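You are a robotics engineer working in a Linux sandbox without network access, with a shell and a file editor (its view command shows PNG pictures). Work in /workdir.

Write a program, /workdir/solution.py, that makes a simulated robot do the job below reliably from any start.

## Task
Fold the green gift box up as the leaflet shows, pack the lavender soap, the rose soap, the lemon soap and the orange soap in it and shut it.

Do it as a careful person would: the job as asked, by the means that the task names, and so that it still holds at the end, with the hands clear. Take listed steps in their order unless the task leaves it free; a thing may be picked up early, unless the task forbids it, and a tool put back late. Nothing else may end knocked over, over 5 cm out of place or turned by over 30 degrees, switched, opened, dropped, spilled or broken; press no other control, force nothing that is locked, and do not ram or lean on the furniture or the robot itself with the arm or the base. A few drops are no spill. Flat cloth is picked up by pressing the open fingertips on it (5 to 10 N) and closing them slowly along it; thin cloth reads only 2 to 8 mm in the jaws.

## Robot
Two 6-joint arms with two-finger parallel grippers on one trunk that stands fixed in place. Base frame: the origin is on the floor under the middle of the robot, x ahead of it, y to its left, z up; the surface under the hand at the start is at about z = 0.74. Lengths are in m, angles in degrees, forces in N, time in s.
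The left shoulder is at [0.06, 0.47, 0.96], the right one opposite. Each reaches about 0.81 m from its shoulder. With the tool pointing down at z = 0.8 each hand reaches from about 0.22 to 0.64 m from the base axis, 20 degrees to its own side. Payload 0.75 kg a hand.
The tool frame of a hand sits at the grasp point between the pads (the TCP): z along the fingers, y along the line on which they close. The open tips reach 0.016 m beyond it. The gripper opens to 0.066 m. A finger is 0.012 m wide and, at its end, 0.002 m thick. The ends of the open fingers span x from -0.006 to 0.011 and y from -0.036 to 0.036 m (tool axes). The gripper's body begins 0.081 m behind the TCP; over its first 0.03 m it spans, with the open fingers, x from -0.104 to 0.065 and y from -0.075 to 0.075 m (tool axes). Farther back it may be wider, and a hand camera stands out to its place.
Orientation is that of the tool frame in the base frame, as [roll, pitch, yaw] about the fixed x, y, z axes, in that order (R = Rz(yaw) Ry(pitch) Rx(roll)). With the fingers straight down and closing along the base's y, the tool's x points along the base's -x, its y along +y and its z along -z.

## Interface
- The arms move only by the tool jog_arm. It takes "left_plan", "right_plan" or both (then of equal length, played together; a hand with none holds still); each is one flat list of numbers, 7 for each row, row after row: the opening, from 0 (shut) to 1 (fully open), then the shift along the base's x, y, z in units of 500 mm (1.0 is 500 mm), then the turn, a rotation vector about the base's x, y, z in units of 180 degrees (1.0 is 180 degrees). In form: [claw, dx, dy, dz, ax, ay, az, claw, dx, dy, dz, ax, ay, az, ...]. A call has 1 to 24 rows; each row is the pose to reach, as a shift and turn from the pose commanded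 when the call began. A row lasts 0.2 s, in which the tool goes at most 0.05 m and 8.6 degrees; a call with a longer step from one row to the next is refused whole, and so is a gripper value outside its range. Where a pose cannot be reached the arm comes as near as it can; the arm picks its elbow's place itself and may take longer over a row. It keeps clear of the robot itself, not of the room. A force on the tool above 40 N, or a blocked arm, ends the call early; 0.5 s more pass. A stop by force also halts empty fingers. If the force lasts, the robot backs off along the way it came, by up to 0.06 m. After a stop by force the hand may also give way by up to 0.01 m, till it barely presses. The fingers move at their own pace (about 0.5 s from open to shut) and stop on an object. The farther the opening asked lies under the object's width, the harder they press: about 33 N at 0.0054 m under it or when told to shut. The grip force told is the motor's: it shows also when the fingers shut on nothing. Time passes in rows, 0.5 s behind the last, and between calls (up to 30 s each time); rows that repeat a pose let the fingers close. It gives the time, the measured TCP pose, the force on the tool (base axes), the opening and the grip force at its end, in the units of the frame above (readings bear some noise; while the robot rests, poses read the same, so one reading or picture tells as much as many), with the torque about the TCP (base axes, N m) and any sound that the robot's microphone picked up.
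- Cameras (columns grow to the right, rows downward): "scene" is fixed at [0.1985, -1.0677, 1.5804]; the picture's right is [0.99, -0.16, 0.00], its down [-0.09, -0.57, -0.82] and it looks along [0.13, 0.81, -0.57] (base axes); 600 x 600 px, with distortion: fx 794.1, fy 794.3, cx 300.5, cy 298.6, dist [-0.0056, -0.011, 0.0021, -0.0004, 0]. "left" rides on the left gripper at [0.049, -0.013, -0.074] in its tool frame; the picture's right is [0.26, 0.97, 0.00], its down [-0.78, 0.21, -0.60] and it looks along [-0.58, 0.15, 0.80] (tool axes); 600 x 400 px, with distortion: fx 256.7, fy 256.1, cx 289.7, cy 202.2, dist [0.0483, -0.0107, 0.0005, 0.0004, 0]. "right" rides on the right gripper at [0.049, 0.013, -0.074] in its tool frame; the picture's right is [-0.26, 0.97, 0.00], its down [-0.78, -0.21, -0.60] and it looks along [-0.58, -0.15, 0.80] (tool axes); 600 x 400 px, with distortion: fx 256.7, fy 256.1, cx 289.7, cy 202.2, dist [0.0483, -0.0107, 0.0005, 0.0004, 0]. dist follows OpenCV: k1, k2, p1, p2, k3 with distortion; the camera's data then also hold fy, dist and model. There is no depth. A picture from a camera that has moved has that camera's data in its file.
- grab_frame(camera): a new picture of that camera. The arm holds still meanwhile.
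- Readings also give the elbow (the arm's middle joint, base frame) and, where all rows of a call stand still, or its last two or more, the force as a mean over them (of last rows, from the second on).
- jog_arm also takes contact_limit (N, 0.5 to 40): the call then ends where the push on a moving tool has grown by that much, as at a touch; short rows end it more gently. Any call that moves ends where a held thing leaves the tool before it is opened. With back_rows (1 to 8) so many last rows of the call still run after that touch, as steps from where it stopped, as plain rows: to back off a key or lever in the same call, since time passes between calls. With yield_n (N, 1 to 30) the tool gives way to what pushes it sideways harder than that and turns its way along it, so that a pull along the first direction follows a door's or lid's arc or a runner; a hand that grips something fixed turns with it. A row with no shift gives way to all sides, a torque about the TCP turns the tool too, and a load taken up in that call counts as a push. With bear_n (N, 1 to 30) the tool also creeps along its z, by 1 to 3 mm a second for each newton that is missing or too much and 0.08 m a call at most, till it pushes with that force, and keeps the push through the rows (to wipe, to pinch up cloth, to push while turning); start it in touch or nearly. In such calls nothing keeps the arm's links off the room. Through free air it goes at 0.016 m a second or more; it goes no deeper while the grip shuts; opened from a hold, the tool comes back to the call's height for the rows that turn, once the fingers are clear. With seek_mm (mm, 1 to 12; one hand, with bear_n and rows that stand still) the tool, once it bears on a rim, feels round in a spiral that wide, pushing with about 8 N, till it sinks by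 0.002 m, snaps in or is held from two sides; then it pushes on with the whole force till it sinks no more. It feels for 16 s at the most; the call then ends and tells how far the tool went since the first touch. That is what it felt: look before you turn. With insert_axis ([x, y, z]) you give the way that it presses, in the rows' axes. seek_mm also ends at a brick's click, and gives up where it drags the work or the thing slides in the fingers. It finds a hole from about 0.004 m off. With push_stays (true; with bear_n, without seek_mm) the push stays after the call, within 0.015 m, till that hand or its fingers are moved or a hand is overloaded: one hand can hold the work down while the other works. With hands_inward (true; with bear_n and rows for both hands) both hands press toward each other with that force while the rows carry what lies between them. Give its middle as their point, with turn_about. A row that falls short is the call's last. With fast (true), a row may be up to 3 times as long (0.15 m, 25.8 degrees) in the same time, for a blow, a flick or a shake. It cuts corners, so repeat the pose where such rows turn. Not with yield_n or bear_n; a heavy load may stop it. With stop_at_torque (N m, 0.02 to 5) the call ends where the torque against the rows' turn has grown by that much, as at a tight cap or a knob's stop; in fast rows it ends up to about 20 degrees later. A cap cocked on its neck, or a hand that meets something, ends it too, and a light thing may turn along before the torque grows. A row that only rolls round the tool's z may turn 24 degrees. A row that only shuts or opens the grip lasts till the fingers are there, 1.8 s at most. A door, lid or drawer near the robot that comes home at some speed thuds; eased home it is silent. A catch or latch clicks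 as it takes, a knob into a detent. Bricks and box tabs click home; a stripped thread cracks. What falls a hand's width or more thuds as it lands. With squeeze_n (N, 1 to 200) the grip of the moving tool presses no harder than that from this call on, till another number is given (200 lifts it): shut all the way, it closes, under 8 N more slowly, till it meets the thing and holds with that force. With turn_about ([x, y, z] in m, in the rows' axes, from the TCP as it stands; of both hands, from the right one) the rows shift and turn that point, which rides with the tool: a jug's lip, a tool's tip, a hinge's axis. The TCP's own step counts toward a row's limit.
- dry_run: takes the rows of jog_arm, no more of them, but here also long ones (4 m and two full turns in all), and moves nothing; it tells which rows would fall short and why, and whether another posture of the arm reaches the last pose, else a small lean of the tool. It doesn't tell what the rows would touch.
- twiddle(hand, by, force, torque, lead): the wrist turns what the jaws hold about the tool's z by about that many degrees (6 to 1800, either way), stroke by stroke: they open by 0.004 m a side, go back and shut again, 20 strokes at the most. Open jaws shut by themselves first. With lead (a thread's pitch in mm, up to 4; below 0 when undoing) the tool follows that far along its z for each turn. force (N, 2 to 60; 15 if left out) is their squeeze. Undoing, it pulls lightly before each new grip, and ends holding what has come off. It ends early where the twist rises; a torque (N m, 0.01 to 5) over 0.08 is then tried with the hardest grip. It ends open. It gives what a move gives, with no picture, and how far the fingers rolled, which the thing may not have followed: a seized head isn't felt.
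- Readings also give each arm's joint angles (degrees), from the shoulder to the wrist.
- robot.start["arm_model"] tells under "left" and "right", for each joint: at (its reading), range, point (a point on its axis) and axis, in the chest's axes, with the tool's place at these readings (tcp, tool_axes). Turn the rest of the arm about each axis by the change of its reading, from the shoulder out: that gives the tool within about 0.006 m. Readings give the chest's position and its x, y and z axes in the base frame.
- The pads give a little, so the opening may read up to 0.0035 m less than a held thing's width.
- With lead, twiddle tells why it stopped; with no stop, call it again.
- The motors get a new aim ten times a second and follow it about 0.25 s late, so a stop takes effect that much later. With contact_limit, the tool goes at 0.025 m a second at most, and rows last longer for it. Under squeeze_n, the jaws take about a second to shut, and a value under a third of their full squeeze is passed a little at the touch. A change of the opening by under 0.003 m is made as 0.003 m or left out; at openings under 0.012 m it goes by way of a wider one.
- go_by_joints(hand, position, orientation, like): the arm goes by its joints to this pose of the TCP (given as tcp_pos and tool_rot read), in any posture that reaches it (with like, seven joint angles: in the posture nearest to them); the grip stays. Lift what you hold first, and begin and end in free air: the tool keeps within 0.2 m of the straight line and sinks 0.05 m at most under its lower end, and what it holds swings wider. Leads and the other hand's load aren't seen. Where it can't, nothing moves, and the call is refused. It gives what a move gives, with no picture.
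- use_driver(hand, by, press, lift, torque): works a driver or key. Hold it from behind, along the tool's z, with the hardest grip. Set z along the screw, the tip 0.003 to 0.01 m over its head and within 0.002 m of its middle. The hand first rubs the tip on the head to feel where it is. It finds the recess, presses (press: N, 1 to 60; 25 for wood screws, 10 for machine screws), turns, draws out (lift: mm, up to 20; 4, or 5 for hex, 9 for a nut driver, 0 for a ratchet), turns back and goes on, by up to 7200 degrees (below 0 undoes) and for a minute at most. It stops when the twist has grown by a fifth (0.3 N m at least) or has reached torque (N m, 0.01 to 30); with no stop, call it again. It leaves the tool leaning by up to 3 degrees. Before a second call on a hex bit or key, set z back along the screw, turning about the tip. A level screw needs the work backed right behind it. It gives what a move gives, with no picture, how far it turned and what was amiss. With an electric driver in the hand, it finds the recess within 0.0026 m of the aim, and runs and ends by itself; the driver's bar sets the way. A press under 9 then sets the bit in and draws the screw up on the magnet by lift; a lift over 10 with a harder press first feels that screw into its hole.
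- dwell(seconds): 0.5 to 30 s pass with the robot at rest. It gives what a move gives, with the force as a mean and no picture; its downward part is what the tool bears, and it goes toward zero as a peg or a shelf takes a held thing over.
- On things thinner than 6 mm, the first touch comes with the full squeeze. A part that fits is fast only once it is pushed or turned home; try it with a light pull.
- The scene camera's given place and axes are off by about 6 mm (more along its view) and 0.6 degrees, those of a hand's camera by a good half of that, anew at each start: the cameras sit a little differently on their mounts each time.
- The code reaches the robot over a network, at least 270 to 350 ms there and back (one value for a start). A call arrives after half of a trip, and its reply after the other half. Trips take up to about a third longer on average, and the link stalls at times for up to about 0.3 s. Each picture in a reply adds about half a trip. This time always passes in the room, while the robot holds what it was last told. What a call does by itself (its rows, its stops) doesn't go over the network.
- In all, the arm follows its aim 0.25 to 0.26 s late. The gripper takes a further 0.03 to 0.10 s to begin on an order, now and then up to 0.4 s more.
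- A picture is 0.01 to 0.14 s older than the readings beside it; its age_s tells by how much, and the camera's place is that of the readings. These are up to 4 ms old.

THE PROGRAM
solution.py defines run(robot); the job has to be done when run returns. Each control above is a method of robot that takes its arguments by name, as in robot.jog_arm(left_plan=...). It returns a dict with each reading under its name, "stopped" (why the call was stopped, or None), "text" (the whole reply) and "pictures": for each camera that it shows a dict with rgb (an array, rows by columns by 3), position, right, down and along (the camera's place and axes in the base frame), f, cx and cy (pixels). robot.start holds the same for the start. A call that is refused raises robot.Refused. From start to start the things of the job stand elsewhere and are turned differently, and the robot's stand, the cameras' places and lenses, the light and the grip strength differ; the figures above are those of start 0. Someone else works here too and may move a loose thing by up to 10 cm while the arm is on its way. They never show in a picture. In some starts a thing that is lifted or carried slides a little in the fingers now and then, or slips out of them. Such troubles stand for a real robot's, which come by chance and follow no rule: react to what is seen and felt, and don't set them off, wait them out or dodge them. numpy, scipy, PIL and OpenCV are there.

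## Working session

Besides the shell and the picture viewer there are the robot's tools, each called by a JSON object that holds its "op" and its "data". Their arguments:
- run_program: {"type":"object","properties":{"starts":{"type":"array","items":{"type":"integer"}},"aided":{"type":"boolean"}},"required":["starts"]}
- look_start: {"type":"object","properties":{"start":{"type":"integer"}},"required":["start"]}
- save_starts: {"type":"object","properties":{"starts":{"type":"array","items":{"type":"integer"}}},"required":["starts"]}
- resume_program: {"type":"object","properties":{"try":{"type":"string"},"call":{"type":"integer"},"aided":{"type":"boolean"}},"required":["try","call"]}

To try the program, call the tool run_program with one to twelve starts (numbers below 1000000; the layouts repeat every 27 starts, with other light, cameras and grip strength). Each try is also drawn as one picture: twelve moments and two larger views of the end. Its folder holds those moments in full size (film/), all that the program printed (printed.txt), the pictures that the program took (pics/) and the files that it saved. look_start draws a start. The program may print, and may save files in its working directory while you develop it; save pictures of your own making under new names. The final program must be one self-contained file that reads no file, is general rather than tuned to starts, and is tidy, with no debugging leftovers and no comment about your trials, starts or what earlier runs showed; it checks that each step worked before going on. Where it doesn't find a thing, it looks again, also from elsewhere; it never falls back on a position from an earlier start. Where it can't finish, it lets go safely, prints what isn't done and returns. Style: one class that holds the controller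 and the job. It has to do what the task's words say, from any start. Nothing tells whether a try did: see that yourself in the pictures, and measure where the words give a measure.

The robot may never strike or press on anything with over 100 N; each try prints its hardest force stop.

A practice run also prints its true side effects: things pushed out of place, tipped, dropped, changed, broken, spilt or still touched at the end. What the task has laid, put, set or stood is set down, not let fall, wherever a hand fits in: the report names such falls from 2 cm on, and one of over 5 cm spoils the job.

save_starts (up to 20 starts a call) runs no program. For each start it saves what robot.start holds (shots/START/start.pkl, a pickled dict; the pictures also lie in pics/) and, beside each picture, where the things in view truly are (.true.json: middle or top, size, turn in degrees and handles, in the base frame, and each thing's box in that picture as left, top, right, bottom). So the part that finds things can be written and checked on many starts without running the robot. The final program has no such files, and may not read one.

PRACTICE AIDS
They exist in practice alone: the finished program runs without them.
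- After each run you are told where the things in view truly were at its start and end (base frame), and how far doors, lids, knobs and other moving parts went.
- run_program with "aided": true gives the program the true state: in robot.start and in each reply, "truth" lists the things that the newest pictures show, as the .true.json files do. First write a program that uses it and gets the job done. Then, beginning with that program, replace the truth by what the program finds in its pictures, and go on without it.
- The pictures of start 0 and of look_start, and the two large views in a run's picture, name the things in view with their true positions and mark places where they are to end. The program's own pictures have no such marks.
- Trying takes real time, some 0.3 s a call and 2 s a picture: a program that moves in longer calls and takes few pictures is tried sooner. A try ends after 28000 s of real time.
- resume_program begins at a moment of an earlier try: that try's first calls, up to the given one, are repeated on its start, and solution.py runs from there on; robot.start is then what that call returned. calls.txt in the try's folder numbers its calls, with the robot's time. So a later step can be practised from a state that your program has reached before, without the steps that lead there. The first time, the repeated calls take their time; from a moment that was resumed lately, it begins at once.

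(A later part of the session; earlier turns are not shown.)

```bash
cd /workdir && cat src/e_fold.py
```

```text
    # ---------------------------------------------------------------- the tray

    def beside(self, name, hand, heading, back, shift=(0, 0)):
        """For work at a crease: poses of the outer fingertip by its distance out from the crease, its height and its
        lean away from it; and where that fingertip is in the same terms."""
        hinge, way = (np.array(vector, float) for vector in PANELS[name][1:3])
        hinge, outer = hinge + shift, np.sign(way @ [-sin(heading), cos(heading)])

        def pose(out, z, lean, opening=OPEN, finger=1):
            return self.pose((*(hinge + out * way), z), heading, outer * lean, back, opening=opening, finger=finger * outer)

        def where(finger=1):
            tip = self.local(self.tip(hand, finger * outer))
            return np.array([(tip[:2] - hinge) @ way, tip[2] - 4.5 * abs(sin(back))])
        return pose, where

    def pry(self, name, width, lifter, pose, where, force, height):
        """Drags the free edge of a flat panel up by friction, so far that its crease keeps it off the table."""
        holder = OTHER[lifter]
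        pinning = self.force[holder]
        for _ in range(4):
            self.go(lifter, *self.above(lifter, pose(width + 10, 50, 6), 50), pose(width + 10, 50, 6), pace=30, free=True)
            self.look(lifter)
            out = yawed(self.box[2]) @ [*PANELS[name][2], 0]
            self.go(lifter, pose(width + 8, 8, 6), pace=12, free=True)
            self.go(lifter, pose(width + 5, 0, 6), pose(width, 0, 6), pace=4, force=-2 * UP)
            self.move({}, forces={lifter: -3 * UP - force * out, holder: pinning + 0.5 * force * out})
            self.note("preload", lifter, where)
            edge, top = where(), 0
            if abs(edge[0] - width) < 12:
                self.box[:2] += (edge[0] + 3 - width) * out[:2]
                for z in np.arange(1, 14) * height / 5:
                    angle = np.degrees(np.arcsin(min(z, top + height / 4) / width))
                    along, across = cos(angle) * out + sin(angle) * UP, cos(angle) * UP - sin(angle) * out
                    self.go(lifter, pose(width * cos(angle) - 3, z, 6 + angle / 4), pace=4, force=90 / width * across - force * along)
                    self.note(round(z), lifter, where)
                    tip = where() - [0, min(edge[1], 2)]
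                    if np.linalg.norm(tip) < 0.65 * width:
                        break
                    top = tip[1]
                    if top > height:
                        break
            self.move({lifter: [pose(width + 12, max(where()[1], top) + 6, 14)]}, 10, forces={lifter: 0 * UP, holder: pinning})
            if top > 0.82 * height:
                return
        raise RuntimeError(f"the {name} does not come off the table")

    def fold_over(self, name, width, most, seconds, depth=np.inf):
        """Lifts a panel off the table, folds it over and holds it so, while the other hand pins the panel that it hangs
        on. The fingertip aims at the most angle, and presses on until it is down to the depth."""
        hinge, way = (np.array(vector, float) for vector in PANELS[name][1:3])
        lifter, heading, back, apart, lean, force, middle = STANCES[PANELS[name][2]]
        holder, on_lid = OTHER[lifter], PANELS[name][0] == "lid"
        goal = np.array([*middle, 8]) - on_lid * 205 * yawed(8)[:, 1]
        self.bring(goal, (60 if lifter == "right" else 25, 35, 180 if on_lid else 5))
        pose, where = self.beside(name, lifter, heading, back)
        self.hold(holder, hinge - apart * way, lean, force)
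        goal = middle - on_lid * 205 * yawed(self.box[2])[:2, 1]
        if self.angles[name] < 10:
            self.draw(holder, goal)
            self.pry(name, width, lifter, pose, where, 16, 0.4 * width)
        self.draw(holder, goal)
        self.go(lifter, *self.above(lifter, pose(width + 12, 50, 6), 50), pose(width + 12, 50, 6), pace=25, free=True)
        self.look(lifter, [{name: max(self.angles[name], 7)}])
        self.go(lifter, pose(width + 9, 8, 14), pace=12, free=True)
        self.go(lifter, pose(width + 6, -1, 14), pose(width - 11, -1, 16), pace=6)
        self.note("under", lifter, where)
        size = width / 48.5
        low = [(33, 3, 17), (29, 10, 20), (23, 16, 23), (14, 22, 25), (4, 25, 27), (-6, 26, 29)]
        self.move({lifter: [pose(out * size, z * size, tilt) for out, z, tilt in low]}, 6,
                  forces={holder: yawed(self.box[2]) @ [*(4 * way), -force]})
        self.note("up", lifter, where)
        radius = 30 * size ** 0.5
        arc = [pose(radius * cos(angle), 1.5 + radius * sin(angle), min(36, angle / 4), 100 - angle / 3) for angle in np.linspace(120, most, 4)]
        self.move({lifter: arc}, 6, forces={holder: -0.9 * force * UP})
        self.note("arc", lifter, where)
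        for push in range(2, 15, 2):
            if where()[1] > depth:
                self.bear(push, lifter)
                self.note(push, lifter, where)
        self.wait(seconds)
        self.go(lifter, *arc[-2::-1], pose(0, 35 * size, 26), pose(22, width - 5, 20), pose(25, width + 30, 14), pace=10, force=0 * UP)
        self.look(lifter, self.guesses(name))
        self.release(holder)
        self.survey()

    def guesses(self, name):
        """The states in which a panel may be found after it has been folded over."""
        ears = [ear for ear, (parent, *_) in PANELS.items() if parent == name]
        return [{name: angle, **dict.fromkeys(ears, bent)} for angle, bent in [(85, -20)] * len(ears[:1]) + [(86, 0), (48, 0), (5, 0)]]

    def fold_side(self, side):
        self.fold_over(side + " side", 48.5, 168 if side == "right" else 160, 20)

    def fold_ears(self, end):
        """Turns the two front or back ears in, pushing low down so that the sides stay upright."""
        hand, way, radius, most = ("right", -1, 46, 135) if end == "front" else ("left", 1, 43, 140)
        self.bring((388, 5, 8), (14, 15, 7))
        self.hold(OTHER[hand], (0, -100 * way), (0, -25 * way, 0), 15)
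        for side, sign in (("right", 1), ("left", -1)):
            def push(angle, z=None):
                share = np.clip(angle / 150, 0, 1)
                point = (sign * (89 - radius * sin(angle)), way * (73.2 + radius * cos(angle)), z or np.interp(angle, (75, 150), (15, 9)))
                return self.pose(point, -90 * way, sign * way * (8 - 23 * share), 18 + 8 * share, opening=OPEN - 56 * share, finger=sign * way)
            name = f"{side} {end} ear"
            if self.angles[name] > 72:
                continue
            self.go(hand, *self.above(hand, push(-35, 80), 90), pace=30, free=True)
            self.look(hand, [{name: self.angles[name]}], 4)
            start = min(self.angles[name], 0) - 35
            self.go(hand, push(start, 60), push(start), pace=15, free=True)
            self.go(hand, *map(push, np.linspace(start + 20, most, 12)))
            self.note("in", hand)
            self.wait(10)
            self.go(hand, *map(push, (120, 100, 80, 55)), push(50, 80), pace=10)
            self.angles[name] = 85
            if end == "back":
                nudge = ((112, 80), (112, 32), (83, 32), (105, 32), (105, 80))
                self.go(hand, *(self.pose((sign * u, 55, z), -90, sign * 12, 18, opening=OPEN, finger=sign) for u, z in nudge), pace=15)
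        self.release(OTHER[hand])
        self.look(hand, self.ear_guesses(end), 4)
        self.survey(self.ear_guesses(end))

    def ear_guesses(self, end):
        return [{f"left {end} ear": left, f"right {end} ear": right} for left in (85, 0) for right in (85, 0)]

    def over_front(self, pose, *turns):
        """The poses in which the inner fingertip has rolled the inner wall so far over the upright front wall."""
        for turn in turns:
            lean, ahead = np.interp(turn, (90, 135), (35, 22)), 4 * min(turn / 90, 1)
            out = -6.75 * sin(turn / 2) - 35 * sin(turn) + 1.5 * cos(turn)
            z = 49.75 + 6.75 * cos(turn / 2) + 35 * cos(turn) + 1.5 * sin(turn)
            yield pose(out - ahead, z - ahead * sin(turn) * 2, lean, 55 if turn < 100 else (10 - out) / cos(lean), -1)

    def up_front(self, pose):
        """The way on which the inner fingertip pushes the creased front wall upright and begins to roll it over."""
        rise = [pose(84 * cos(angle), 84 * sin(angle), 35, 55, -1) for angle in (50, 65, 80)]
        return [pose(76, 52, 35, 55, -1), *rise, *self.over_front(pose, 5, 30, 55, 75)]

    def raise_front(self):
        """Lifts the front wall off the table, and creases it and its top against the ears."""
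        pose, where = self.beside("front wall", "right", 0, 0)
        self.bring((392, 10, 8), (18, 20, 8))
        self.hold("left", (-5, 35), (0, 38, 0), 18)
        self.pry("inner wall", 70, "right", *self.beside("inner wall", "right", 0, 0, (0, 23.5)), 14, 43)
        self.go("right", pose(116, 25, 48), pose(114, 8, 48), pose(110, -1, 48), pace=12)
        under = ((85, -1, 49), (72, 0, 50), (58, 0, 50), (42, 2, 50), (37, 13, 48), (32, 22, 45), (25, 30, 40), (13, 37, 30), (0, 39, 22), (-10, 40, 20))
        for step in under:
            self.go("right", pose(*step))
            self.note(step, "right", where)
        self.go("right", pose(20, 45, 30), pose(55, 55, 30), pose(75, 80, 30), pose(80, 110, 35), pose(80, 95, 35, 55, -1), pace=14)
        self.go("right", *self.up_front(pose))
        self.note("creased", "right", lambda: where(-1))
        self.wait(5)
        self.go("right", *self.over_front(pose, 55, 30), pose(20, 90, 35, 55, -1), pose(70, 90, 35, 55, -1), pace=12)
        self.draw("left", (402, -10))
        self.release("left")
        self.survey(FRONT_GUESSES[1:])

    def persist(self, hand, pose, **options):
        """Goes to a pose although the fingers lose and regain their hold on the way."""
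        for _ in range(4):
            try:
                return self.go(hand, pose, pace=6, **options)
            except RuntimeError as trouble:
                if "left the tool" not in str(trouble):
                    raise

    def tuck_front(self):
        """Rolls the inner wall down over the ears while the left hand keeps the sides upright; then the right hand keeps
        the wall pinched while the left one presses its tabs home."""
        def astride(z, opening):
            frame = self.pose((0, 0, 0), -90, 0, 58)[1]
            return self.world((0, 73.2, z)) - frame @ [19, 0, -34], frame, opening

        def on_top(z):
            return self.pose((-62, -73.5, z), -90, -26, 13)
        (pose, where), (pinch, _) = (self.beside("front wall", "right", 0, back, (45, 0)) for back in (8, 0))
        self.bring((402, -10, 8), (14, 16, 9))
        curled = self.angles["wall top"] + self.angles["inner wall"] > 60
        self.move({"left": self.above("left", astride(80, OPEN)) + [astride(80, OPEN)],
                   "right": self.above("right", pose(75, 100, 35, 55, -1))}, 25, HANDS)
        self.look("right", moved=4)
        self.look("left", moved=1)
        self.go("left", astride(52, OPEN), pace=6)
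        self.bear(12, "left")
        self.go("left", astride(48, 48), pace=6)
        self.note("closed", "left")
        way = [pose(out, z, 35, 55) for out, z in ((55, 45), (45, 32), (2, 30))] if curled else self.up_front(pose)
        self.go("right", *way, *self.over_front(pose, 95, 115, 130))
        self.note("rolled", "right", lambda: where(-1))
        for step in ((-37, 22, 5, 43), (-33, 18, -8, 37), (-27, 14, -10, 29), (-21, 13, -10, 22), (-15, 13, -8, 15)):
            self.persist("right", pose(*step, -1))
            self.note((round(self.width("right"), 1), self.reading["right_gripper_force"]), "right", lambda: where(-1))
        self.persist("right", pinch(-4, 15, 0, 0, 0), squeeze_n=200)
        self.note((round(self.width("right"), 1), self.reading["right_gripper_force"]), "right", lambda: where(-1))
        if not 5 < self.width("right") < 13:
            raise RuntimeError("the inner wall is not down")
        self.release("left")
        self.persist("right", pinch(-3.5, where(0)[1] - 4, 2, 0, 0), squeeze_n=9, force=-3 * UP)
        self.note((round(self.width("right"), 1), self.reading["right_gripper_force"]), "right", lambda: where(-1))
        self.go("left", self.pose((-30, 40, 95), -90, 5, 20, OPEN), self.pose((-60, 0, 95), -90, -12, 12, OPEN), pace=25, free=True)
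        self.angles.update({"front wall": 90, "wall top": 68, "inner wall": 112})
        self.look("left", moved=4)
        self.go("left", self.pose((-80, -45, 72), -90, -26, 13), on_top(62), pace=15, free=True)
        self.go("left", on_top(54), pace=6)
        self.bear(13, "left")
        self.note("pressed", "left")
        self.go("right", pinch(-4, 22, 2, 45, 0), force=0 * UP, squeeze_n=200)
        self.bear(16, "left")
        self.note("opened", "left")
        self.go("right", pinch(-1, 40, 12, 45, 0), pinch(4, 66, 20, 45, 0), pinch(40, 90, 20, 45, 0), pace=12)
        self.note("left it", "left")
        self.release("left")
        self.survey(FRONT_GUESSES)
        if self.angles["front wall"] > 80:
            frame = self.pose((0, 0, 0), 90, 0, 60)[1]
            down = self.world((0, -71, 52)) - frame @ [13, 0, -8], frame, 0
            self.go("right", *self.above("right", down), self.shifted(down, 20), pace=25, free=True)
            self.go("right", down, pace=6)
            self.bear(14, "right")
            self.note("seated", "right")
            self.release("right")
            self.survey(FRONT_GUESSES)

    def is_tray(self):
        """Whether the front wall stays up by itself; if so, the tray's creases are square for good."""
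        if self.angles["front wall"] > 82 and self.angles["inner wall"] > 70:
            self.locked = {*FRONT_GUESSES[0], *(f"{side} {part}" for side in HANDS for part in ("side", "front ear"))}
            self.angles.update(dict.fromkeys(self.locked, 90))
        return bool(self.locked)

    # ---------------------------------------------------------------- the lid

    def on_front(self, z, back, opening=0):
        """The pose with the fingertips on either side of the tray's front wall, however far the tray is rocked back."""
        (tcp, frame, _), hinge = self.pose((0, -72.5, z), 0, 0, back, opening=opening), self.world((0, 76.5, 1.5))
        turn = rot(-np.radians(self.angles["base"]) * yawed(self.box[2])[:, 0])
        return hinge + turn @ (tcp - hinge), turn @ frame, opening

    def grasp(self, hand, back):
        """Takes the tray by its front wall."""
        self.go(hand, *self.above(hand, self.on_front(110, back, OPEN), 170), self.on_front(75, back, OPEN), pace=30, free=True)
        self.look(hand)
        self.go(hand, self.on_front(60, back, 40), self.on_front(22, back, 40), pace=12, free=True)
        self.go(hand, self.on_front(22, back), squeeze_n=200)
        self.note(("grip", round(self.width(hand), 1)), hand)
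        if not 4 < self.width(hand) < 14:
            raise RuntimeError("the front wall is not between the fingers")

    def steer(self, hand, back, goal, rock):
        """Takes the tray that a hand holds to a pose, rocked back by so much."""
        way = []
        for pose in np.linspace((*self.box, self.angles["base"]), (*goal, rock), 9)[1:]:
            self.box[:], self.angles["base"] = pose[:3], pose[3]
            way.append(self.on_front(22, back))
        self.go(hand, *way, pace=15, force=0 * UP)

    def let_go(self, hand, back):
        self.go(hand, self.on_front(22, back, 40))
        self.go(hand, self.on_front(90, back, 40), pace=15)

    def raise_back(self):
        """Folds the back wall by rolling the tray over onto it, while the lid lies on the table. The crease then keeps
        the tray rocked back."""
        self.bring((400, 105, 8), (14, 14, 180))
        self.grasp("left", 0)
        self.steer("left", 0, self.box, 92)
        self.bear(6, "left")
        self.wait(15)
        self.note("held", "left")
        self.steer("left", 0, (390, 60, 8), 42)
        self.let_go("left", 0)
        self.go("left", self.shifted(self.target("left"), 40), pace=20)
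        self.angles.update(BACK_GUESSES[0])
        self.survey(BACK_GUESSES)

    def fold_on_lid(self, name):
        """Folds a wing nearly flat onto the lid, so that it springs back to a right angle; or creases the flap."""
        if self.angles["base"] < 15 or abs(self.box[2] - 8) > 12:
            self.raise_back()
        self.fold_over(name, 40, *((122, 0.5) if name == "lid flap" else (160, 20, 14)))

    def is_placed(self):
        return self.angles["base"] < 4 and (np.abs(self.box - PACKING) < (14, 20, 6)).all()

    def place_tray(self):
        """Sets the tray on its floor, where it is packed and shut."""
        for _ in range(3):
            if self.is_placed():
                return
            if not self.reaches("right", self.on_front(22, 10)):
                self.bring((380, -100 if self.angles["base"] > 15 else 0, 8), (30, 30, 180))
            self.grasp("right", 10)
            self.steer("right", 10, self.box, max(self.angles["base"], 4))
            self.steer("right", 10, PACKING, 4)
            self.steer("right", 10, PACKING, 0)
            self.let_go("right", 10)
            self.survey()
        raise RuntimeError("the tray does not come to its place")

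    def on_lid(self, wall, lid, along, height=-1.5):
        frame, shift = folded({"back wall": wall, "lid": lid})["lid"]
        return frame @ [0, 124.75 + along, height] + shift

    def shut(self):
        """The left hand brings the back wall up and the lid over; the right one tucks the flap in and presses the lid down."""
        def push(wall, lid, along, lean=45):
            return self.pose(self.on_lid(wall, lid, along, -3.5), 0, lean, opening=60, finger=-1)

        def stop(v, z):
            return self.pose((0, v, z), 90, 0, 45)

        def cup(lid, flap, lift=0):
            upper = self.on_lid(90, lid, 112, -1.5 - lift)
            lower = self.on_lid(90, lid, 143 + 22 * cos(flap) + 1.5 * sin(flap), 22 * sin(flap) - 1.5 * cos(flap) - lift)
            gap = (upper - lower)[1:]
            return self.pose(upper, 0, -bearing(gap), opening=np.linalg.norm(gap), finger=1)
        rest = self.angles["back wall"]
        self.move({"right": self.above("right", stop(-95, 60), 80) + [stop(-95, 20)],
                   "left": self.above("left", push(rest, 0, 240, 50), 215) + [push(rest, 0, 240, 50), push(rest - 12, 0, 190, 60)]}, 25, HANDS)
        self.move({"right": [stop(-81, 18)], "left": [push(rest - 10, 0, 118, 62)]}, 12)
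        for step in ((60, 2, 112, 55), (80, 4, 100), (88, 4, 42), (90, 20, 42), (90, 40, 42), (90, 52, 42), (90, 62, 42)):
            self.go("left", push(*step), pace=10)
            self.note(step, "left", lambda: self.local(self.tip("left", -1))[1:])
        self.angles.update({"back wall": 90, "lid": 58})
        self.go("right", stop(-130, 40), stop(-150, 150), cup(55, 45, 25), pace=25, free=True)
        self.snap("scene", "right")
        for step in ((62, 45), (69, 50), (70, 80), (70, 112), (76, 110), (80, 105)):
            self.go("right", cup(*step), pace=6)
            self.note(step, "right", lambda: self.local(self.tip("right", -1))[1:])
        for lid, lean, opening in ((80, 0, 60), (85, 15, 50), (90, 15, 50)):
            self.go("right", self.pose(self.on_lid(90, lid, 120), 0, lean, opening=opening, finger=1), pace=6)
            self.note(lid, "right", lambda: self.local(self.tip("right", 1))[1:])
        for force in range(2, 13, 2):
            if self.local(self.tip("right", 1))[2] > 50:
                self.bear(force, "right")
                self.note(force, "right", lambda: self.local(self.tip("right", 1))[1:])
        self.wait(15)
        tcp, frame, _ = self.tool("left")
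        self.go("left", (tcp - 40 * frame[:, 2], frame, 60), pace=10)
        self.release("right")
        self.survey(LID_GUESSES)
```

```bash
cd /workdir && cat src/f_job.py src/z_aid.py dev/build.sh dev/ed.py
```

```text
    # ---------------------------------------------------------------- the job

    def begin(self):
        """Looks at the blank from all round, which finds it and the errors of the joints and cameras."""
        for hand in HANDS:
            self.anchor(hand, self.lookout(hand))
        views = []
        for spots in LOW_LOOKOUTS + LOOKOUTS[::-1]:
            self.rest(spots)
            views += [self.grab(hand) for hand in HANDS]
        views.append(self.grab("scene"))
        for hand in HANDS:
            self.sight_fingers(hand, views)
        self.search(views[-7:])
        self.calibrated = self.explain(views, (), 30, 0.08)
        self.views = views
        for view in views[-1:] + views[-7:-1]:
            self.soaps.update(self.soaps_in(view))
        self.survey(soaps=SOAPS)

    def steps(self):
        """The job: for each step what it is, how it is done, what shows that it is done, and what it may have left."""
        def least(angle, *names):
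            return lambda: min(self.angles[name] for name in names) > angle
        yield "find the box and the soaps", self.begin, lambda: self.calibrated and len(self.soaps) == len(SOAPS), ()
        yield "lay the soaps aside", self.clear_room, lambda: sum(map(self.is_aside, self.soaps.values())) == len(SOAPS), ()
        for side in HANDS[::-1]:
            yield f"fold the {side} side up", partial(self.fold_side, side), least(73, side + " side"), self.guesses(side + " side")
        for end in ("front", "back"):
            yield f"turn the {end} ears in", partial(self.fold_ears, end), least(72, *self.ear_guesses(end)[0]), self.ear_guesses(end)
        yield "fold the front wall up", self.raise_front, least(35, "front wall"), FRONT_GUESSES[1:]
        yield "fold the inner wall down", self.tuck_front, self.is_tray, FRONT_GUESSES
        yield "fold the back wall up", self.raise_back, least(28, "back wall"), BACK_GUESSES
        for name, angle in (("right lid wing", 87), ("left lid wing", 87), ("lid flap", 36)):
            yield f"fold the {name}", partial(self.fold_on_lid, name), least(angle, name), self.guesses(name)
        yield "set the tray down", self.place_tray, self.is_placed, BACK_GUESSES[:2]
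        for name in SOAPS:
            yield f"pack the {name} soap", partial(self.pack, name), partial(self.is_packed, name), ()
        yield "shut the lid", self.shut, least(80, "back wall", "lid"), LID_GUESSES

    def achieve(self, what, step, done, guesses):
        """Does a step, and again where it did not work; tells whether it is done."""
        for _ in range(TRIES):
            try:
                step()
            except RuntimeError as trouble:
                print(f"Trying to {what}: {trouble}")
                self.recover()
                try:
                    self.survey(guesses)
                except RuntimeError as lost:
                    print(f"Looking again: {lost}")
                    continue
            if done():
                return True
        return False

    def work(self):
        steps = list(self.steps())
        for count, step in enumerate(steps):
            if not self.achieve(*step):
                self.recover()
                print("Not done: " + "; ".join(what for what, *_ in steps[count:]))
                return
        print("The box is folded, packed and shut.")


def run(robot):
    GiftBoxPacker(robot).work()


import json,builtins,pickle,glob,os,time,traceback
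def print(*a): builtins.print(*a,file=open('log.txt','a')) if not os.environ.get('FAKE') else builtins.print(*a)
np.set_printoptions(precision=0,suppress=True,linewidth=200)
def short(n): return ''.join(w[0] for w in n.split())
def vec(v): return ','.join('%d'%round(x) for x in v)
class Aid(GiftBoxPacker):
    kept=0; tang={}; noted={}; tsoap={}; pics=[]
    def truth(s):
        for t in s.reading.get('truth',[]):
            if t['name'].endswith('soap') and 'centre' in t and 'goal' not in t['name']: s.tsoap={**s.tsoap,t['name'][:-5]:t}
        T={t['name'][15:]:t for t in s.reading.get('truth',[]) if 'gift' in t['name']}
        s.tang=ang={**s.tang,**{k:t['now'] for k,t in T.items() if 'now' in t},**({'base':T[''].get('tilt') or 0} if '' in T else {})}
        F=folded(ang); A=[];B=[]
        for k,t in T.items():
            if 'pivot' in t and k in('front wall','back wall','left side','right side','lid','lid flap','inner wall'):
                R,sh=F[k]; A.append((R@[*PANELS[k][1],0]+sh)[:2]); B.append(np.array(t['pivot'][:2])*1000)
        if '' in T: A.append(F['base'][1][:2]); B.append(np.array(T['']['centre'][:2])*1000)
        if len(A)<3: return s.box,ang,None
        A=np.array(A)@[1,1j]; B=np.array(B)@[1,1j]; r=np.sum((B-B.mean())*np.conj(A-A.mean())); r/=abs(r); c=B.mean()-r*A.mean()
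        return np.array([c.real,c.imag,np.degrees(np.angle(r))]),ang,None
    def explain(s,views,guesses,moved,limit):
        pre=(s.state.copy(),s.doubt.copy(),dict(s.angles),set(s.locked))
        ok=GiftBoxPacker.explain(s,views,guesses,moved,limit); s.kept+=1
        if 'truth' in s.reading: s.reading={**s.reading,'truth':s.robot.last.get('truth',s.reading['truth'])}
        box,ang,tilt=s.truth(); st,_,an=(s.state,0,s.angles) if ok else s.fits[int(np.argmin(s.mis))]
        pickle.dump(dict(views=[(v['camera'],{**v['picture'],'rgb':cv2.imencode('.png',v['picture']['rgb'])[1]},v['joints']) for v in views],args=(guesses,moved,limit),pre=pre,white=s.white,chain=s.chain,truth=(box,ang,tilt)),open('v%03d.pkl'%s.kept,'wb'))
        print('LOOK' if ok else 'BAD',s.kept,''.join(v['camera'][0] for v in views),vec(st[BOX]),'err',vec(st[BOX]-box),'mis','/'.join('%.2f'%m for m in s.mis).replace('0.','.'),' '.join(f'{short(k)}={an.get(k,0):.0f}/{ang.get(k,0):.0f}' for k in PANELS if k not in s.locked and max(abs(an.get(k,0)),abs(ang.get(k,0)))>3),'tilt %s'%tilt if tilt else '')
        return ok
    def sinfo(s,k):
        t=s.tsoap.get(k); p=s.soaps.get(k)
        if p is None: return k[:3]+' unseen'+(' true %s'%vec([*np.array(t['centre'])*1000,t['yaw'],t['tilt']]) if t else '')
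        return k[:3]+' '+vec(p)+('(%s)'%vec([*(p[:2]-np.array(t['centre'][:2])*1000),(p[2]-t['yaw']+90)%180-90]) if t else '')
    def note(s,tag=None,h=None,finger=0,misfits=None,fits=None,survey=None,soap=None,learnt=None):
        if learnt:
            e,t=learnt
            if e@t@e>9: print('   learn',np.round(e,1).tolist(),'chi %.0f'%(e@t@e))
            return
        if misfits: s.mis,s.fits=misfits,fits; return
        if os.environ.get('FAKE'): return
        if 'truth' in s.reading: s.reading={**s.reading,'truth':s.robot.last.get('truth',s.reading['truth'])}
        box,ang,tilt=s.truth()
        if soap: print('   soap',s.sinfo(soap)); return
        if survey is not None:
            o=' '.join(s.sinfo(k) for k in SOAPS)
            if s.stage<2 or s.stage>12: print('   soaps',o)
            return
        ch={k:v for k,v in ang.items() if abs(v-s.noted.get(k,0))>1.9}; s.noted={**s.noted,**ch}
        g=s.target(h)[0]; p=s.tool(h)[0]; o=[h[0].upper(),vec(finger()) if finger else vec((s.tip(h)-[*box[:2],TABLE])@yawed(box[2])),'lag',vec((p-g)@yawed(box[2]))]
        F=[np.linalg.norm(s.reading[k+'_wrist_force']) for k in HANDS]
        if max(F)>33: o+=['F',vec(F)]
        print('  ',str(tag).replace(' ',''),*o,'d',vec(np.r_[(box[:2]-s.box[:2])@yawed(box[2])[:2,:2],box[2]-s.box[2]]),' '.join(f'{short(k)}={v:.0f}' for k,v in ch.items()),'tilt %s'%tilt if tilt else '')
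    def call(s,control,**k):
        GiftBoxPacker.call(s,control,**k)
        if 'short' in s.reading['text']: print('   SHORT',[l for l in s.reading['text'].split('\n') if 'short' in l][0][:400])
    def recover(s):
        print('RECOVER t',s.reading['time_s'],'|'.join(l.split(', line ')[1].split('\n')[0].replace(', in ',':') for l in traceback.format_tb(__import__('sys').exc_info()[2])[1:5])); s.snap(); GiftBoxPacker.recover(s)
    def snap(s,*cams):
        for c in cams or ('scene',): s.robot.grab_frame(camera=c)
class Ear:
    def __init__(s,r): s.r=r; s.last=s.start=r.start; s.Refused=r.Refused; s.seen=set()
    def __getattr__(s,n):
        def f(**k):
            s.last=r=getattr(s.r,n)(**k)
            odd={k:v for k,v in r.items() if not k.startswith(('left','right','chest','time','truth','text','pictures','stopped','taken','stops'))}
            if odd: print('      HEARD',n,str(odd)[:200])
            return r
        return f
def run(robot):
    robot=Ear(robot); t0=time.time()
    if robot.start['time_s']>0:
        for f in sorted(glob.glob('/workdir/runs/*/st_%.1f.pkl'%robot.start['time_s']))[::-1]:
            d=pickle.load(open(f,'rb'))
            if np.abs(np.array(d['at'])-robot.start['left_joint angles']).max()<.3: break
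        s=Aid.__new__(Aid); s.__dict__=d; s.robot=robot; s.reading=robot.start
    else:
        s=Aid(robot); s.stage=0
    for step in list(s.steps())[s.stage:LAST]:
        print('==',s.stage,step[0])
        try: ok=s.achieve(*step)
        except Exception: print(traceback.format_exc()[-900:]); break
        if not ok: print('FAILED',step[0]); break
        s.stage+=1; s.snap(); s.wait(.5); s.at=s.reading['left_joint angles']
        print('== saved',s.stage,'t',s.reading['time_s'],'real %d'%(time.time()-t0))
        pickle.dump({k:(v[:2] if k=='views' else v) for k,v in s.__dict__.items() if k not in('robot','reading')},open('st_%.1f.pkl'%s.reading['time_s'],'wb'))
    else: print('ALL DONE')
cd /workdir
if [ "$1" = final ]; then cat src/[a-y]_*.py | python3 dev/strip.py > solution.py; else (cat src/*.py; echo "LAST=${1:-99}; TRIES=${2:-4}") > solution.py; fi
python3 -m py_compile solution.py
import glob
def sub(a,b,f=None):
    F=[g for g in ([f] if f else sorted(glob.glob('/workdir/src/*.py'))) if a in open(g).read()]
    n=sum(open(g).read().count(a) for g in F)
    if n!=1: print('!! %d matches:'%n,a[:90]); return
    t=open(F[0]).read(); open(F[0],'w').write(t.replace(a,b))
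def method(name,new):
    """replace a whole method (up to the next def or section comment)"""
    import re
    for g in sorted(glob.glob('/workdir/src/[a-y]*.py')):
        t=open(g).read(); m=re.search(r'^    def %s\(self.*?(?=^    def |^    # ---|^    @|^def |\Z)'%name,t,re.S|re.M)
        if m:
            old=m.group(0); tail=old[len(old.rstrip('\n')):]
            open(g,'w').write(t[:m.start()]+(new.strip('\n')+tail if new else '')+t[m.end():]); return
    print('!! no method',name)
```

```bash
cd /workdir && for s in 0 3 9 14 20 24; do echo "##### 059 $s"; awk '/^== 7 /{p=1} /^== saved 8/{p=0} p' runs/059_start$s/log.txt | head -34 | cut -c1-170; done
```

```text
##### 059 0
== 7 fold the inner wall down
LOOK 27 r 405,-2,8 err 5,-2,-1 mis .06 fw=52/52 wt=30/34 iw=5/1 ls=84/82 lfe=84/86 lbe=89/90 rs=83/82 rfe=83/86 rbe=90/90 
LOOK 28 l 404,0,8 err 5,0,0 mis .01 fw=52/52 wt=30/34 iw=5/1 ls=82/82 lfe=84/86 lbe=89/90 rs=84/82 rfe=83/86 rbe=90/90 
   closed L 6,25,31 lag 1,3,-3 d -4,0,0 lbe=86 iw=1 wt=34 lfe=89 fw=51 rfe=89 rs=92 ls=92 rbe=85 
   rolled R -39,32 lag 3,2,7 d -4,0,0 iw=51 wt=72 fw=90 
   (43.8,0.7) R -41,27 lag 2,3,5 d -4,1,0 iw=56 
   (36.4,1.4) R -32,20 lag 1,0,2 d -4,0,0 iw=69 
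   (27.8,2.7) R -25,16 lag 2,-1,2 d -3,3,1 lbe=88 iw=77 wt=80 rbe=89 
   (21.6,3.1) R -22,16 lag 1,1,3 d -4,5,0 iw=88 
   (15.6,3.1) R -15,14 lag 1,0,1 d -3,5,0 iw=104 wt=71 rs=90 ls=89 rbe=92 
   (8.4,23.4) R -11,13 lag -1,3,-2 d -4,5,0 iw=110 
   (8.4,23.4) R -10,13 lag 0,2,4 d -4,4,0 rbe=90 
LOOK 29 l 405,0,8 err 6,-3,0 mis .03 fw=90/90 wt=68/70 iw=112/110 ls=89/89 lfe=84/90 lbe=89/89 rs=89/90 rfe=83/90 rbe=90/90 
   pressed L -55,-75,55 lag 2,2,0 d -5,4,0  
   opened L -55,-74,56 lag 2,3,1 d -5,4,0 iw=108 
   leftit L -56,-74,56 lag 1,3,1 d -5,4,0  
LOOK 30 lr 404,1,8 err 4,-2,0 mis .04/.02/.02/.14/.14 fw=53/53 wt=42/44 iw=67/65 ls=85/84 lfe=83/86 lbe=89/89 rs=85/88 rfe=83/86 rbe=90/90 
LOOK 31 r 404,2,8 err 4,-2,0 mis .06 fw=53/53 wt=42/44 iw=67/65 ls=85/84 lfe=83/86 lbe=89/89 rs=84/83 rfe=83/86 rbe=90/90 
LOOK 32 l 405,2,8 err 5,-2,0 mis .03 fw=53/53 wt=42/44 iw=67/65 ls=85/84 lfe=83/86 lbe=89/89 rs=84/83 rfe=83/86 rbe=90/90 
   closed L -5,26,31 lag -5,6,-3 d -1,3,0 lbe=80 iw=65 wt=44 fw=52 rfe=86 rs=86 ls=92 rbe=87 
   rolled R -37,20 lag -1,0,-5 d 1,6,2 lbe=82 rbe=90 
   (43.6,3.2) R -35,17 lag -2,-2,-5 d 2,6,2 bw=2 lbe=85 wt=35 fw=64 b=2 rbe=92 
   (40.8,18.7) R -31,12 lag -2,-4,-6 d 2,6,2 iw=82 wt=22 fw=72 rfe=88 
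   (40.2,30.9) R -30,10 lag 0,-2,-3 d 3,7,2 iw=86 wt=19 
   (40.2,30.8) R -30,9 lag 0,0,-2 d 3,7,2  
   (40.0,31.3) R -28,10 lag -1,0,-1 d 3,7,2 fw=69 
   (39.8,29.1) R -25,10 lag -5,2,-4 d 4,8,2 wt=24 fw=59 
Trying to fold the inner wall down: the inner wall is not down
RECOVER t 744.0 1047:tuck_front
LOOK 33 lr 417,10,8 err 3,-3,0 mis .05/.08/.02/.14/.13 fw=53/53 wt=36/33 iw=61/65 ls=85/84 lfe=82/86 lbe=83/82 rs=84/87 rfe=83/86 rbe=88/91 
LOOK 34 lr 419,-7,7 err 3,-3,0 mis .03 fw=53/52 wt=36/33 iw=61/65 ls=85/84 lfe=82/86 lbe=82/82 rs=84/87 rfe=83/86 rbe=86/91 
LOOK 35 lr 415,-9,7 err 3,-3,0 mis .02 fw=53/52 wt=37/33 iw=61/65 ls=85/84 lfe=83/86 lbe=82/82 rs=84/87 rfe=83/86 rbe=86/91 
LOOK 36 r 417,-8,6 err 5,-2,0 mis .06 fw=52/52 wt=36/33 iw=62/65 ls=85/84 lfe=83/86 lbe=82/82 rs=84/83 rfe=83/86 rbe=87/86 
LOOK 37 l 416,-7,7 err 4,-1,0 mis .01 fw=51/52 wt=36/33 iw=62/65 ls=84/84 lfe=83/86 lbe=82/82 rs=85/83 rfe=83/86 rbe=88/86 
##### 059 3
== 7 fold the inner wall down
LOOK 25 r 404,5,9 err 2,5,0 mis .07 fw=51/52 wt=27/29 iw=4/1 ls=83/82 lfe=84/85 lbe=88/88 rs=83/82 rfe=85/86 rbe=90/91 
LOOK 26 l 406,5,9 err 3,6,0 mis .02 fw=50/52 wt=28/29 iw=4/1 ls=85/82 lfe=82/85 lbe=88/88 rs=83/82 rfe=83/86 rbe=91/91 
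   closed L 4,30,31 lag 1,1,-3 d -4,-5,-1 lbe=86 iw=1 wt=29 ls=92 fw=51 rbe=87 rfe=89 rs=92 lfe=89 
   rolled R -39,32 lag 3,2,7 d -3,-5,-1 iw=51 wt=71 fw=90 
   (42.8,1.4) R -39,26 lag 1,2,4 d -3,-5,0 iw=57 
   (35.7,2.9) R -31,21 lag 2,-1,2 d -3,-6,-1 iw=70 
   (28.9,1.3) R -27,16 lag 0,0,2 d -2,-3,0 lbe=89 iw=79 wt=76 rbe=91 
   (20.4,4.2) R -21,17 lag 1,1,4 d -2,0,0 lbe=91 iw=87 wt=78 
   (15.0,4.1) R -15,16 lag 2,0,3 d -1,-1,0 iw=103 wt=70 rs=89 
   (8.5,18.6) R -11,14 lag -1,3,0 d -2,-1,0 iw=110 
   (8.5,18.3) R -11,14 lag -1,4,4 d -2,-1,0 lbe=89 
LOOK 27 l 407,5,9 err 3,2,0 mis .03 fw=91/90 wt=68/70 iw=112/110 ls=92/91 lfe=82/90 lbe=88/89 rs=86/89 rfe=83/90 rbe=91/91 
   pressed L -57,-70,54 lag 2,3,-1 d -3,-2,0  
   opened L -57,-69,55 lag 2,3,0 d -3,-1,0  
   leftit L -58,-69,54 lag 1,3,-1 d -3,-1,0 ls=88 
LOOK 28 lr 407,7,9 err 3,3,0 mis .02/.08/.03/.19/.15 fw=90/90 wt=90/70 iw=90/108 ls=89/88 lfe=84/90 lbe=89/89 rs=90/88 rfe=85/90 rbe=91/91 
   seated R 6,-42,50 lag 2,1,2 d -3,-3,0 iw=107 
LOOK 29 lr 408,7,9 err 3,3,1 mis .02/.08/.04/.19/.15 fw=90/90 wt=90/70 iw=90/108 ls=89/88 lfe=85/90 lbe=89/89 rs=90/88 rfe=85/90 rbe=91/91 
##### 059 9
== 7 fold the inner wall down
LOOK 26 r 406,1,6 err 6,2,0 mis .06 fw=51/52 wt=30/32 iw=4/1 ls=83/82 lfe=83/85 lbe=89/89 rs=83/82 rfe=84/86 rbe=91/90 
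LOOK 27 l 406,1,6 err 6,2,0 mis .02 fw=52/52 wt=29/32 iw=4/1 ls=84/82 lfe=83/85 lbe=89/89 rs=84/82 rfe=82/86 rbe=90/90 
   closed L 8,26,31 lag 2,2,-4 d -6,-1,0 ls=92 lfe=89 lbe=87 fw=52 wt=32 iw=1 rs=92 rfe=89 rbe=86 
   rolled R -40,32 lag 3,2,6 d -5,-1,0 fw=90 wt=72 iw=51 
   (42.6,0.7) R -39,27 lag 2,2,5 d -5,-1,0 iw=56 
   (36.0,4.0) R -32,20 lag 1,-1,2 d -5,0,0 wt=75 iw=66 
   (27.3,1.9) R -23,12 lag 1,-3,-2 d -4,1,0 lbe=89 wt=82 iw=77 rbe=90 
   (23.1,1.1) R -21,11 lag 1,-1,-2 d -4,3,0 wt=75 iw=91 
   (14.4,1.9) R -14,13 lag 0,0,0 d -4,3,0 ls=90 wt=69 iw=105 rs=89 rbe=92 
   (8.1,28.7) R -9,16 lag 0,1,2 d -4,2,0 iw=111 
   (8.7,10.1) R -9,13 lag 0,1,0 d -3,2,0  
LOOK 28 l 407,0,6 err 4,-1,0 mis .03 fw=89/90 wt=68/70 iw=112/111 ls=92/90 lfe=83/90 lbe=89/89 rs=87/89 rfe=82/90 rbe=90/90 
   pressed L -55,-72,55 lag 2,3,0 d -4,0,0  
      HEARD jog_arm {'heard': 'click, click'}
   opened L -55,-71,54 lag 2,4,-1 d -4,1,-1 wt=80 iw=99 
   leftit L -54,-71,54 lag 3,4,0 d -4,1,-1  
LOOK 29 lr 409,1,6 err 7,0,0 mis .02/.08/.07/.19/.16 fw=89/90 wt=90/80 iw=90/99 ls=89/89 lfe=84/90 lbe=89/89 rs=90/89 rfe=85/90 rbe=90/90 
   seated R 10,-46,48 lag 3,0,0 d -6,1,0 wt=90 iw=90 
LOOK 30 lr 410,1,6 err 7,0,0 mis .02/.08/.04/.16/.16 fw=89/89 wt=90/90 iw=90/89 ls=90/89 lfe=85/90 lbe=88/89 rs=91/89 rfe=85/90 rbe=90/90 
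##### 059 14
== 7 fold the inner wall down
LOOK 25 r 403,-4,13 err 0,1,0 mis .06 fw=52/51 wt=31/29 iw=6/10 ls=84/83 lfe=86/86 lbe=88/88 rs=84/82 rfe=85/86 rbe=90/90 
LOOK 26 l 404,-5,13 err 2,0,0 mis .01 fw=50/51 wt=32/29 iw=7/10 ls=88/83 lfe=85/86 lbe=88/88 rs=83/82 rfe=85/86 rbe=89/90 
   closed L -7,23,30 lag -3,1,-4 d 4,1,0 fw=51 rs=85 ls=92 wt=29 rfe=86 iw=10 lfe=89 rbe=87 lbe=80 
   rolled R -39,34 lag 4,2,9 d 5,1,1 fw=90 rs=87 wt=71 rfe=94 iw=49 
   (43.2,0.4) R -39,28 lag 3,2,6 d 5,1,1 iw=55 lbe=82 
   (36.6,3.7) R -32,21 lag 2,-1,3 d 5,1,1 wt=73 iw=67 
   (28.4,2.0) R -25,15 lag 2,-2,1 d 6,2,1 wt=78 iw=78 lbe=84 
   (21.8,1.2) R -22,15 lag 2,1,2 d 6,6,1 wt=70 rfe=90 iw=95 lbe=88 
   (16.5,1.8) R -17,16 lag 1,1,3 d 5,6,1 iw=101 
   (8.3,27.1) R -13,17 lag -1,4,2 d 5,7,1 iw=111 
   (8.6,11.9) R -13,17 lag -1,5,4 d 5,7,1  
   SHORT left hand out of reach, approached as far as the arm can: row 9 (row 9: the arm would meet the other arm; short by 0.01 m and 4.0 degrees)
Trying to fold the inner wall down: a row fell short
RECOVER t 633.5 1051:tuck_front|275:go|269:move|319:play
      HEARD jog_arm {'heard': 'thud'}
BAD 27 lr 391,-24,14 err 79,80,16 mis .68/.68/.67/.62/.59 fw=14/51 wt=6/42 iw=5/68 ls=88/84 lfe=86/86 lbe=88/88 rs=83/82 rfe=85/86 rbe=89/88 
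LOOK 28 lr 314,-105,-2 err 1,0,0 mis .02/.04/.02/.10/.10 fw=52/51 wt=44/42 iw=66/68 ls=86/84 lfe=85/86 lbe=87/88 rs=84/82 rfe=83/86 rbe=88/88 
LOOK 29 lr 398,-24,-1 err 1,-1,0 mis .02 fw=51/50 wt=44/42 iw=66/68 ls=86/84 lfe=85/86 lbe=87/88 rs=83/82 rfe=82/86 rbe=88/88 
LOOK 30 lr 402,-12,4 err 1,-1,0 mis .02 fw=48/47 wt=45/43 iw=66/69 ls=86/84 lfe=84/86 lbe=87/88 rs=84/82 rfe=81/84 rbe=88/88 
LOOK 31 r 402,-10,4 err 1,2,0 mis .06 fw=48/47 wt=45/43 iw=67/69 ls=86/84 lfe=84/86 lbe=87/88 rs=84/82 rfe=81/84 rbe=87/88 
LOOK 32 l 402,-11,3 err 1,1,0 mis .02 fw=48/47 wt=45/43 iw=66/69 ls=90/84 lfe=84/86 lbe=87/88 rs=82/82 rfe=81/84 rbe=87/88 
   closed L 2,27,30 lag 1,3,-5 d -1,-1,0 fw=47 rs=92 wt=43 iw=69 rbe=82 lbe=84 
   rolled R -36,24 lag 1,-2,-1 d 0,0,0 fw=58 
   (44.2,7.8) R -34,20 lag 1,-4,-3 d -1,0,0 fw=69 bw=3 wt=36 iw=83 rbe=86 lbe=88 b=3 
   (40.6,20.1) R -29,15 lag 1,-6,-2 d 0,-1,0 fw=77 wt=15 iw=109 b=5 
   (39.9,30.8) R -27,13 lag 1,-5,0 d 0,0,0 wt=12 iw=113 
   (39.9,30.8) R -28,12 lag 1,-2,0 d 0,0,0 fw=79 
   (39.9,31.1) R -28,11 lag 0,0,-1 d 0,0,0 b=3 
   (38.9,27.8) R -31,15 lag -5,7,0 d -1,-1,0 fw=75 wt=8 iw=115 
Trying to fold the inner wall down: the inner wall is not down
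RECOVER t 716.8 1047:tuck_front
LOOK 33 lr 407,-2,5 err 1,-1,0 mis .06/.08/.02/.16/.15 fw=53/52 wt=33/22 iw=58/69 ls=86/84 lfe=84/86 lbe=76/71 rs=84/92 rfe=81/86 rbe=80/86 
LOOK 34 r 407,0,5 err 1,1,0 mis .06 fw=53/52 wt=33/22 iw=57/69 ls=86/84 lfe=84/86 lbe=76/71 rs=84/82 rfe=81/86 rbe=80/79 
##### 059 20
== 7 fold the inner wall down
LOOK 25 r 405,-4,6 err 2,-1,0 mis .06 fw=51/51 wt=26/33 iw=9/1 ls=84/83 lfe=84/85 lbe=87/87 rs=84/83 rfe=86/88 rbe=90/91 
LOOK 26 l 405,-3,6 err 2,0,0 mis .01 fw=51/51 wt=26/33 iw=9/1 ls=84/83 lfe=83/85 lbe=87/87 rs=84/83 rfe=85/88 rbe=93/91 
   closed L 13,26,30 lag 6,5,-5 d -7,1,0 rs=92 rbe=74 fw=51 rfe=89 wt=33 lbe=83 iw=1 lfe=86 
   rolled R -39,31 lag 3,1,6 d -7,1,0 fw=90 wt=72 ls=87 iw=52 lfe=93 
   (42.9,0.7) R -38,25 lag 0,1,3 d -7,1,0 iw=58 
   (35.8,5.6) R -31,20 lag 0,-1,2 d -7,1,0 rbe=76 wt=75 iw=68 
   (28.5,3.0) R -25,12 lag 1,-2,-2 d -6,3,0 rbe=78 wt=82 iw=75 
   (22.1,1.4) R -21,12 lag 0,0,-1 d -6,6,0 rbe=81 wt=76 iw=92 lfe=90 
   (14.4,4.7) R -14,13 lag 1,0,0 d -6,5,0 wt=69 iw=106 
   (8.3,25.7) R -10,14 lag -1,2,0 d -7,5,0 iw=110 
   (9.0,9.1) R -9,13 lag -1,1,1 d -7,4,0  
LOOK 27 l 402,-4,6 err 4,-3,0 mis .03 fw=89/90 wt=68/71 iw=112/110 ls=87/89 lfe=84/90 lbe=87/82 rs=92/91 rfe=85/90 rbe=93/83 
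   pressed L -54,-75,55 lag 4,1,0 d -3,3,0 wt=71 
      HEARD jog_arm {'heard': 'click, click'}
   opened L -54,-75,54 lag 4,2,-1 d -3,3,0 rs=89 wt=81 iw=98 
   leftit L -54,-74,54 lag 4,2,-1 d -3,3,0  
LOOK 28 lr 400,-2,5 err 2,-2,0 mis .02/.08/.04/.16/.16 fw=89/90 wt=90/81 iw=90/98 ls=89/89 lfe=85/90 lbe=82/82 rs=90/89 rfe=85/90 rbe=83/83 
   seated R 5,-47,48 lag 3,2,0 d -2,3,0 wt=94 ls=90 iw=86 
LOOK 29 lr 400,-2,5 err 2,-2,0 mis .02/.11/.06/.16/.16 fw=89/89 wt=90/93 iw=90/86 ls=90/90 lfe=85/90 lbe=82/82 rs=91/90 rfe=85/90 rbe=82/83 
##### 059 24
== 7 fold the inner wall down
LOOK 26 r 406,-1,8 err 3,2,0 mis .06 fw=52/52 wt=31/34 iw=3/1 ls=83/82 lfe=83/85 lbe=88/88 rs=82/82 rfe=87/89 rbe=90/90 
LOOK 27 l 406,-1,8 err 3,2,0 mis .07 fw=52/52 wt=31/34 iw=4/1 ls=83/82 lfe=82/85 lbe=88/88 rs=84/82 rfe=85/89 rbe=91/90 
   closed L 4,27,31 lag 1,3,-3 d -3,-2,0 lbe=85 iw=1 ls=92 rbe=85 wt=34 fw=52 rfe=89 rs=92 lfe=89 
   rolled R -40,33 lag 4,2,8 d -2,-2,0 iw=50 wt=71 fw=90 
   (44.3,0.6) R -39,28 lag 2,2,6 d -2,-2,0 iw=55 
   (37.2,2.0) R -33,20 lag 2,-1,2 d -2,-2,0 iw=68 
   (29.6,2.4) R -28,16 lag 2,0,2 d -1,1,1 lbe=88 iw=77 rbe=90 wt=77 
   (22.4,2.0) R -21,15 lag 0,0,2 d -2,3,1 iw=95 wt=71 rs=90 
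   (14.6,2.7) R -15,15 lag 1,0,2 d -1,2,1 iw=105 ls=89 
   (8.6,13.1) R -11,15 lag 0,3,0 d -2,2,1 iw=110 
   (8.7,13.0) R -11,14 lag 0,3,4 d -2,2,0  
LOOK 28 l 407,0,8 err 3,-1,0 mis .03 fw=91/90 wt=68/70 iw=112/110 ls=91/89 lfe=82/90 lbe=88/88 rs=87/88 rfe=85/90 rbe=91/90 
   pressed L -58,-73,54 lag 1,2,-1 d -3,2,0  
   opened L -58,-73,55 lag 2,2,0 d -3,2,0  
   leftit L -58,-72,55 lag 2,3,0 d -3,2,0  
LOOK 29 lr 407,2,8 err 2,0,0 mis .04/.02/.02/.14/.14 fw=54/53 wt=42/44 iw=66/65 ls=85/83 lfe=82/85 lbe=88/88 rs=83/88 rfe=84/87 rbe=90/90 
LOOK 30 r 407,3,8 err 3,2,0 mis .06 fw=53/53 wt=42/44 iw=66/65 ls=85/83 lfe=82/85 lbe=88/88 rs=83/82 rfe=84/87 rbe=89/90 
LOOK 31 l 407,3,8 err 3,2,0 mis .03 fw=53/53 wt=40/44 iw=65/65 ls=84/83 lfe=82/85 lbe=88/88 rs=82/82 rfe=85/87 rbe=89/90 
   closed L -7,31,30 lag -5,7,-4 d 2,-1,1 lbe=76 iw=65 ls=92 rbe=85 wt=44 fw=53 rfe=87 rs=82 
Trying to fold the inner wall down: stopped in row 24 (right hand): the held thing left the tool; the commanded pose is now the measured one
RECOVER t 669.7 1039:tuck_front|275:go|269:move|319:play
LOOK 32 lr 416,6,9 err 2,0,0 mis .03/.02/.02/.13/.13 fw=54/53 wt=39/39 iw=63/65 ls=85/83 lfe=80/85 lbe=80/78 rs=82/82 rfe=84/87 rbe=89/85 
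LOOK 33 lr 418,-5,9 err 2,0,0 mis .02 fw=54/52 wt=39/39 iw=63/65 ls=84/83 lfe=80/85 lbe=78/78 rs=82/82 rfe=84/87 rbe=89/85 
LOOK 34 lr 417,-10,9 err 2,0,0 mis .02 fw=54/52 wt=39/39 iw=63/64 ls=84/83 lfe=79/85 lbe=78/78 rs=82/82 rfe=84/88 rbe=89/85 
LOOK 35 lr 410,-9,8 err 2,0,0 mis .02 fw=54/52 wt=39/39 iw=63/64 ls=85/83 lfe=78/85 lbe=78/78 rs=82/82 rfe=83/88 rbe=89/85 
LOOK 36 r 411,-7,8 err 3,2,0 mis .05 fw=52/52 wt=39/39 iw=63/64 ls=85/83 lfe=78/85 lbe=78/78 rs=81/80 rfe=83/88 rbe=89/88 
LOOK 37 l 411,-7,8 err 3,1,0 mis .07 fw=53/52 wt=39/39 iw=64/64 ls=85/83 lfe=78/85 lbe=78/78 rs=82/80 rfe=83/88 rbe=89/88 
   closed L -7,28,30 lag -1,2,-4 d 6,-2,1 wt=39 rs=84 
   rolled R -37,21 lag -2,-1,-4 d 7,-2,2 rbe=87 wt=44 fw=55 
   (45.1,5.2) R -34,14 lag -2,-3,-8 d 8,-2,2 bw=2 lbe=78 iw=70 wt=41 b=3 fw=68 
   (41.9,12.7) R -31,12 lag -1,-4,-5 d 9,-3,2 bw=4 iw=93 wt=17 fw=78 
   (41.4,20.0) R -31,12 lag 0,-2,-1 d 9,-3,2 iw=96 wt=13 fw=81 
   (41.4,20.2) R -31,11 lag -1,1,0 d 9,-3,2  
```

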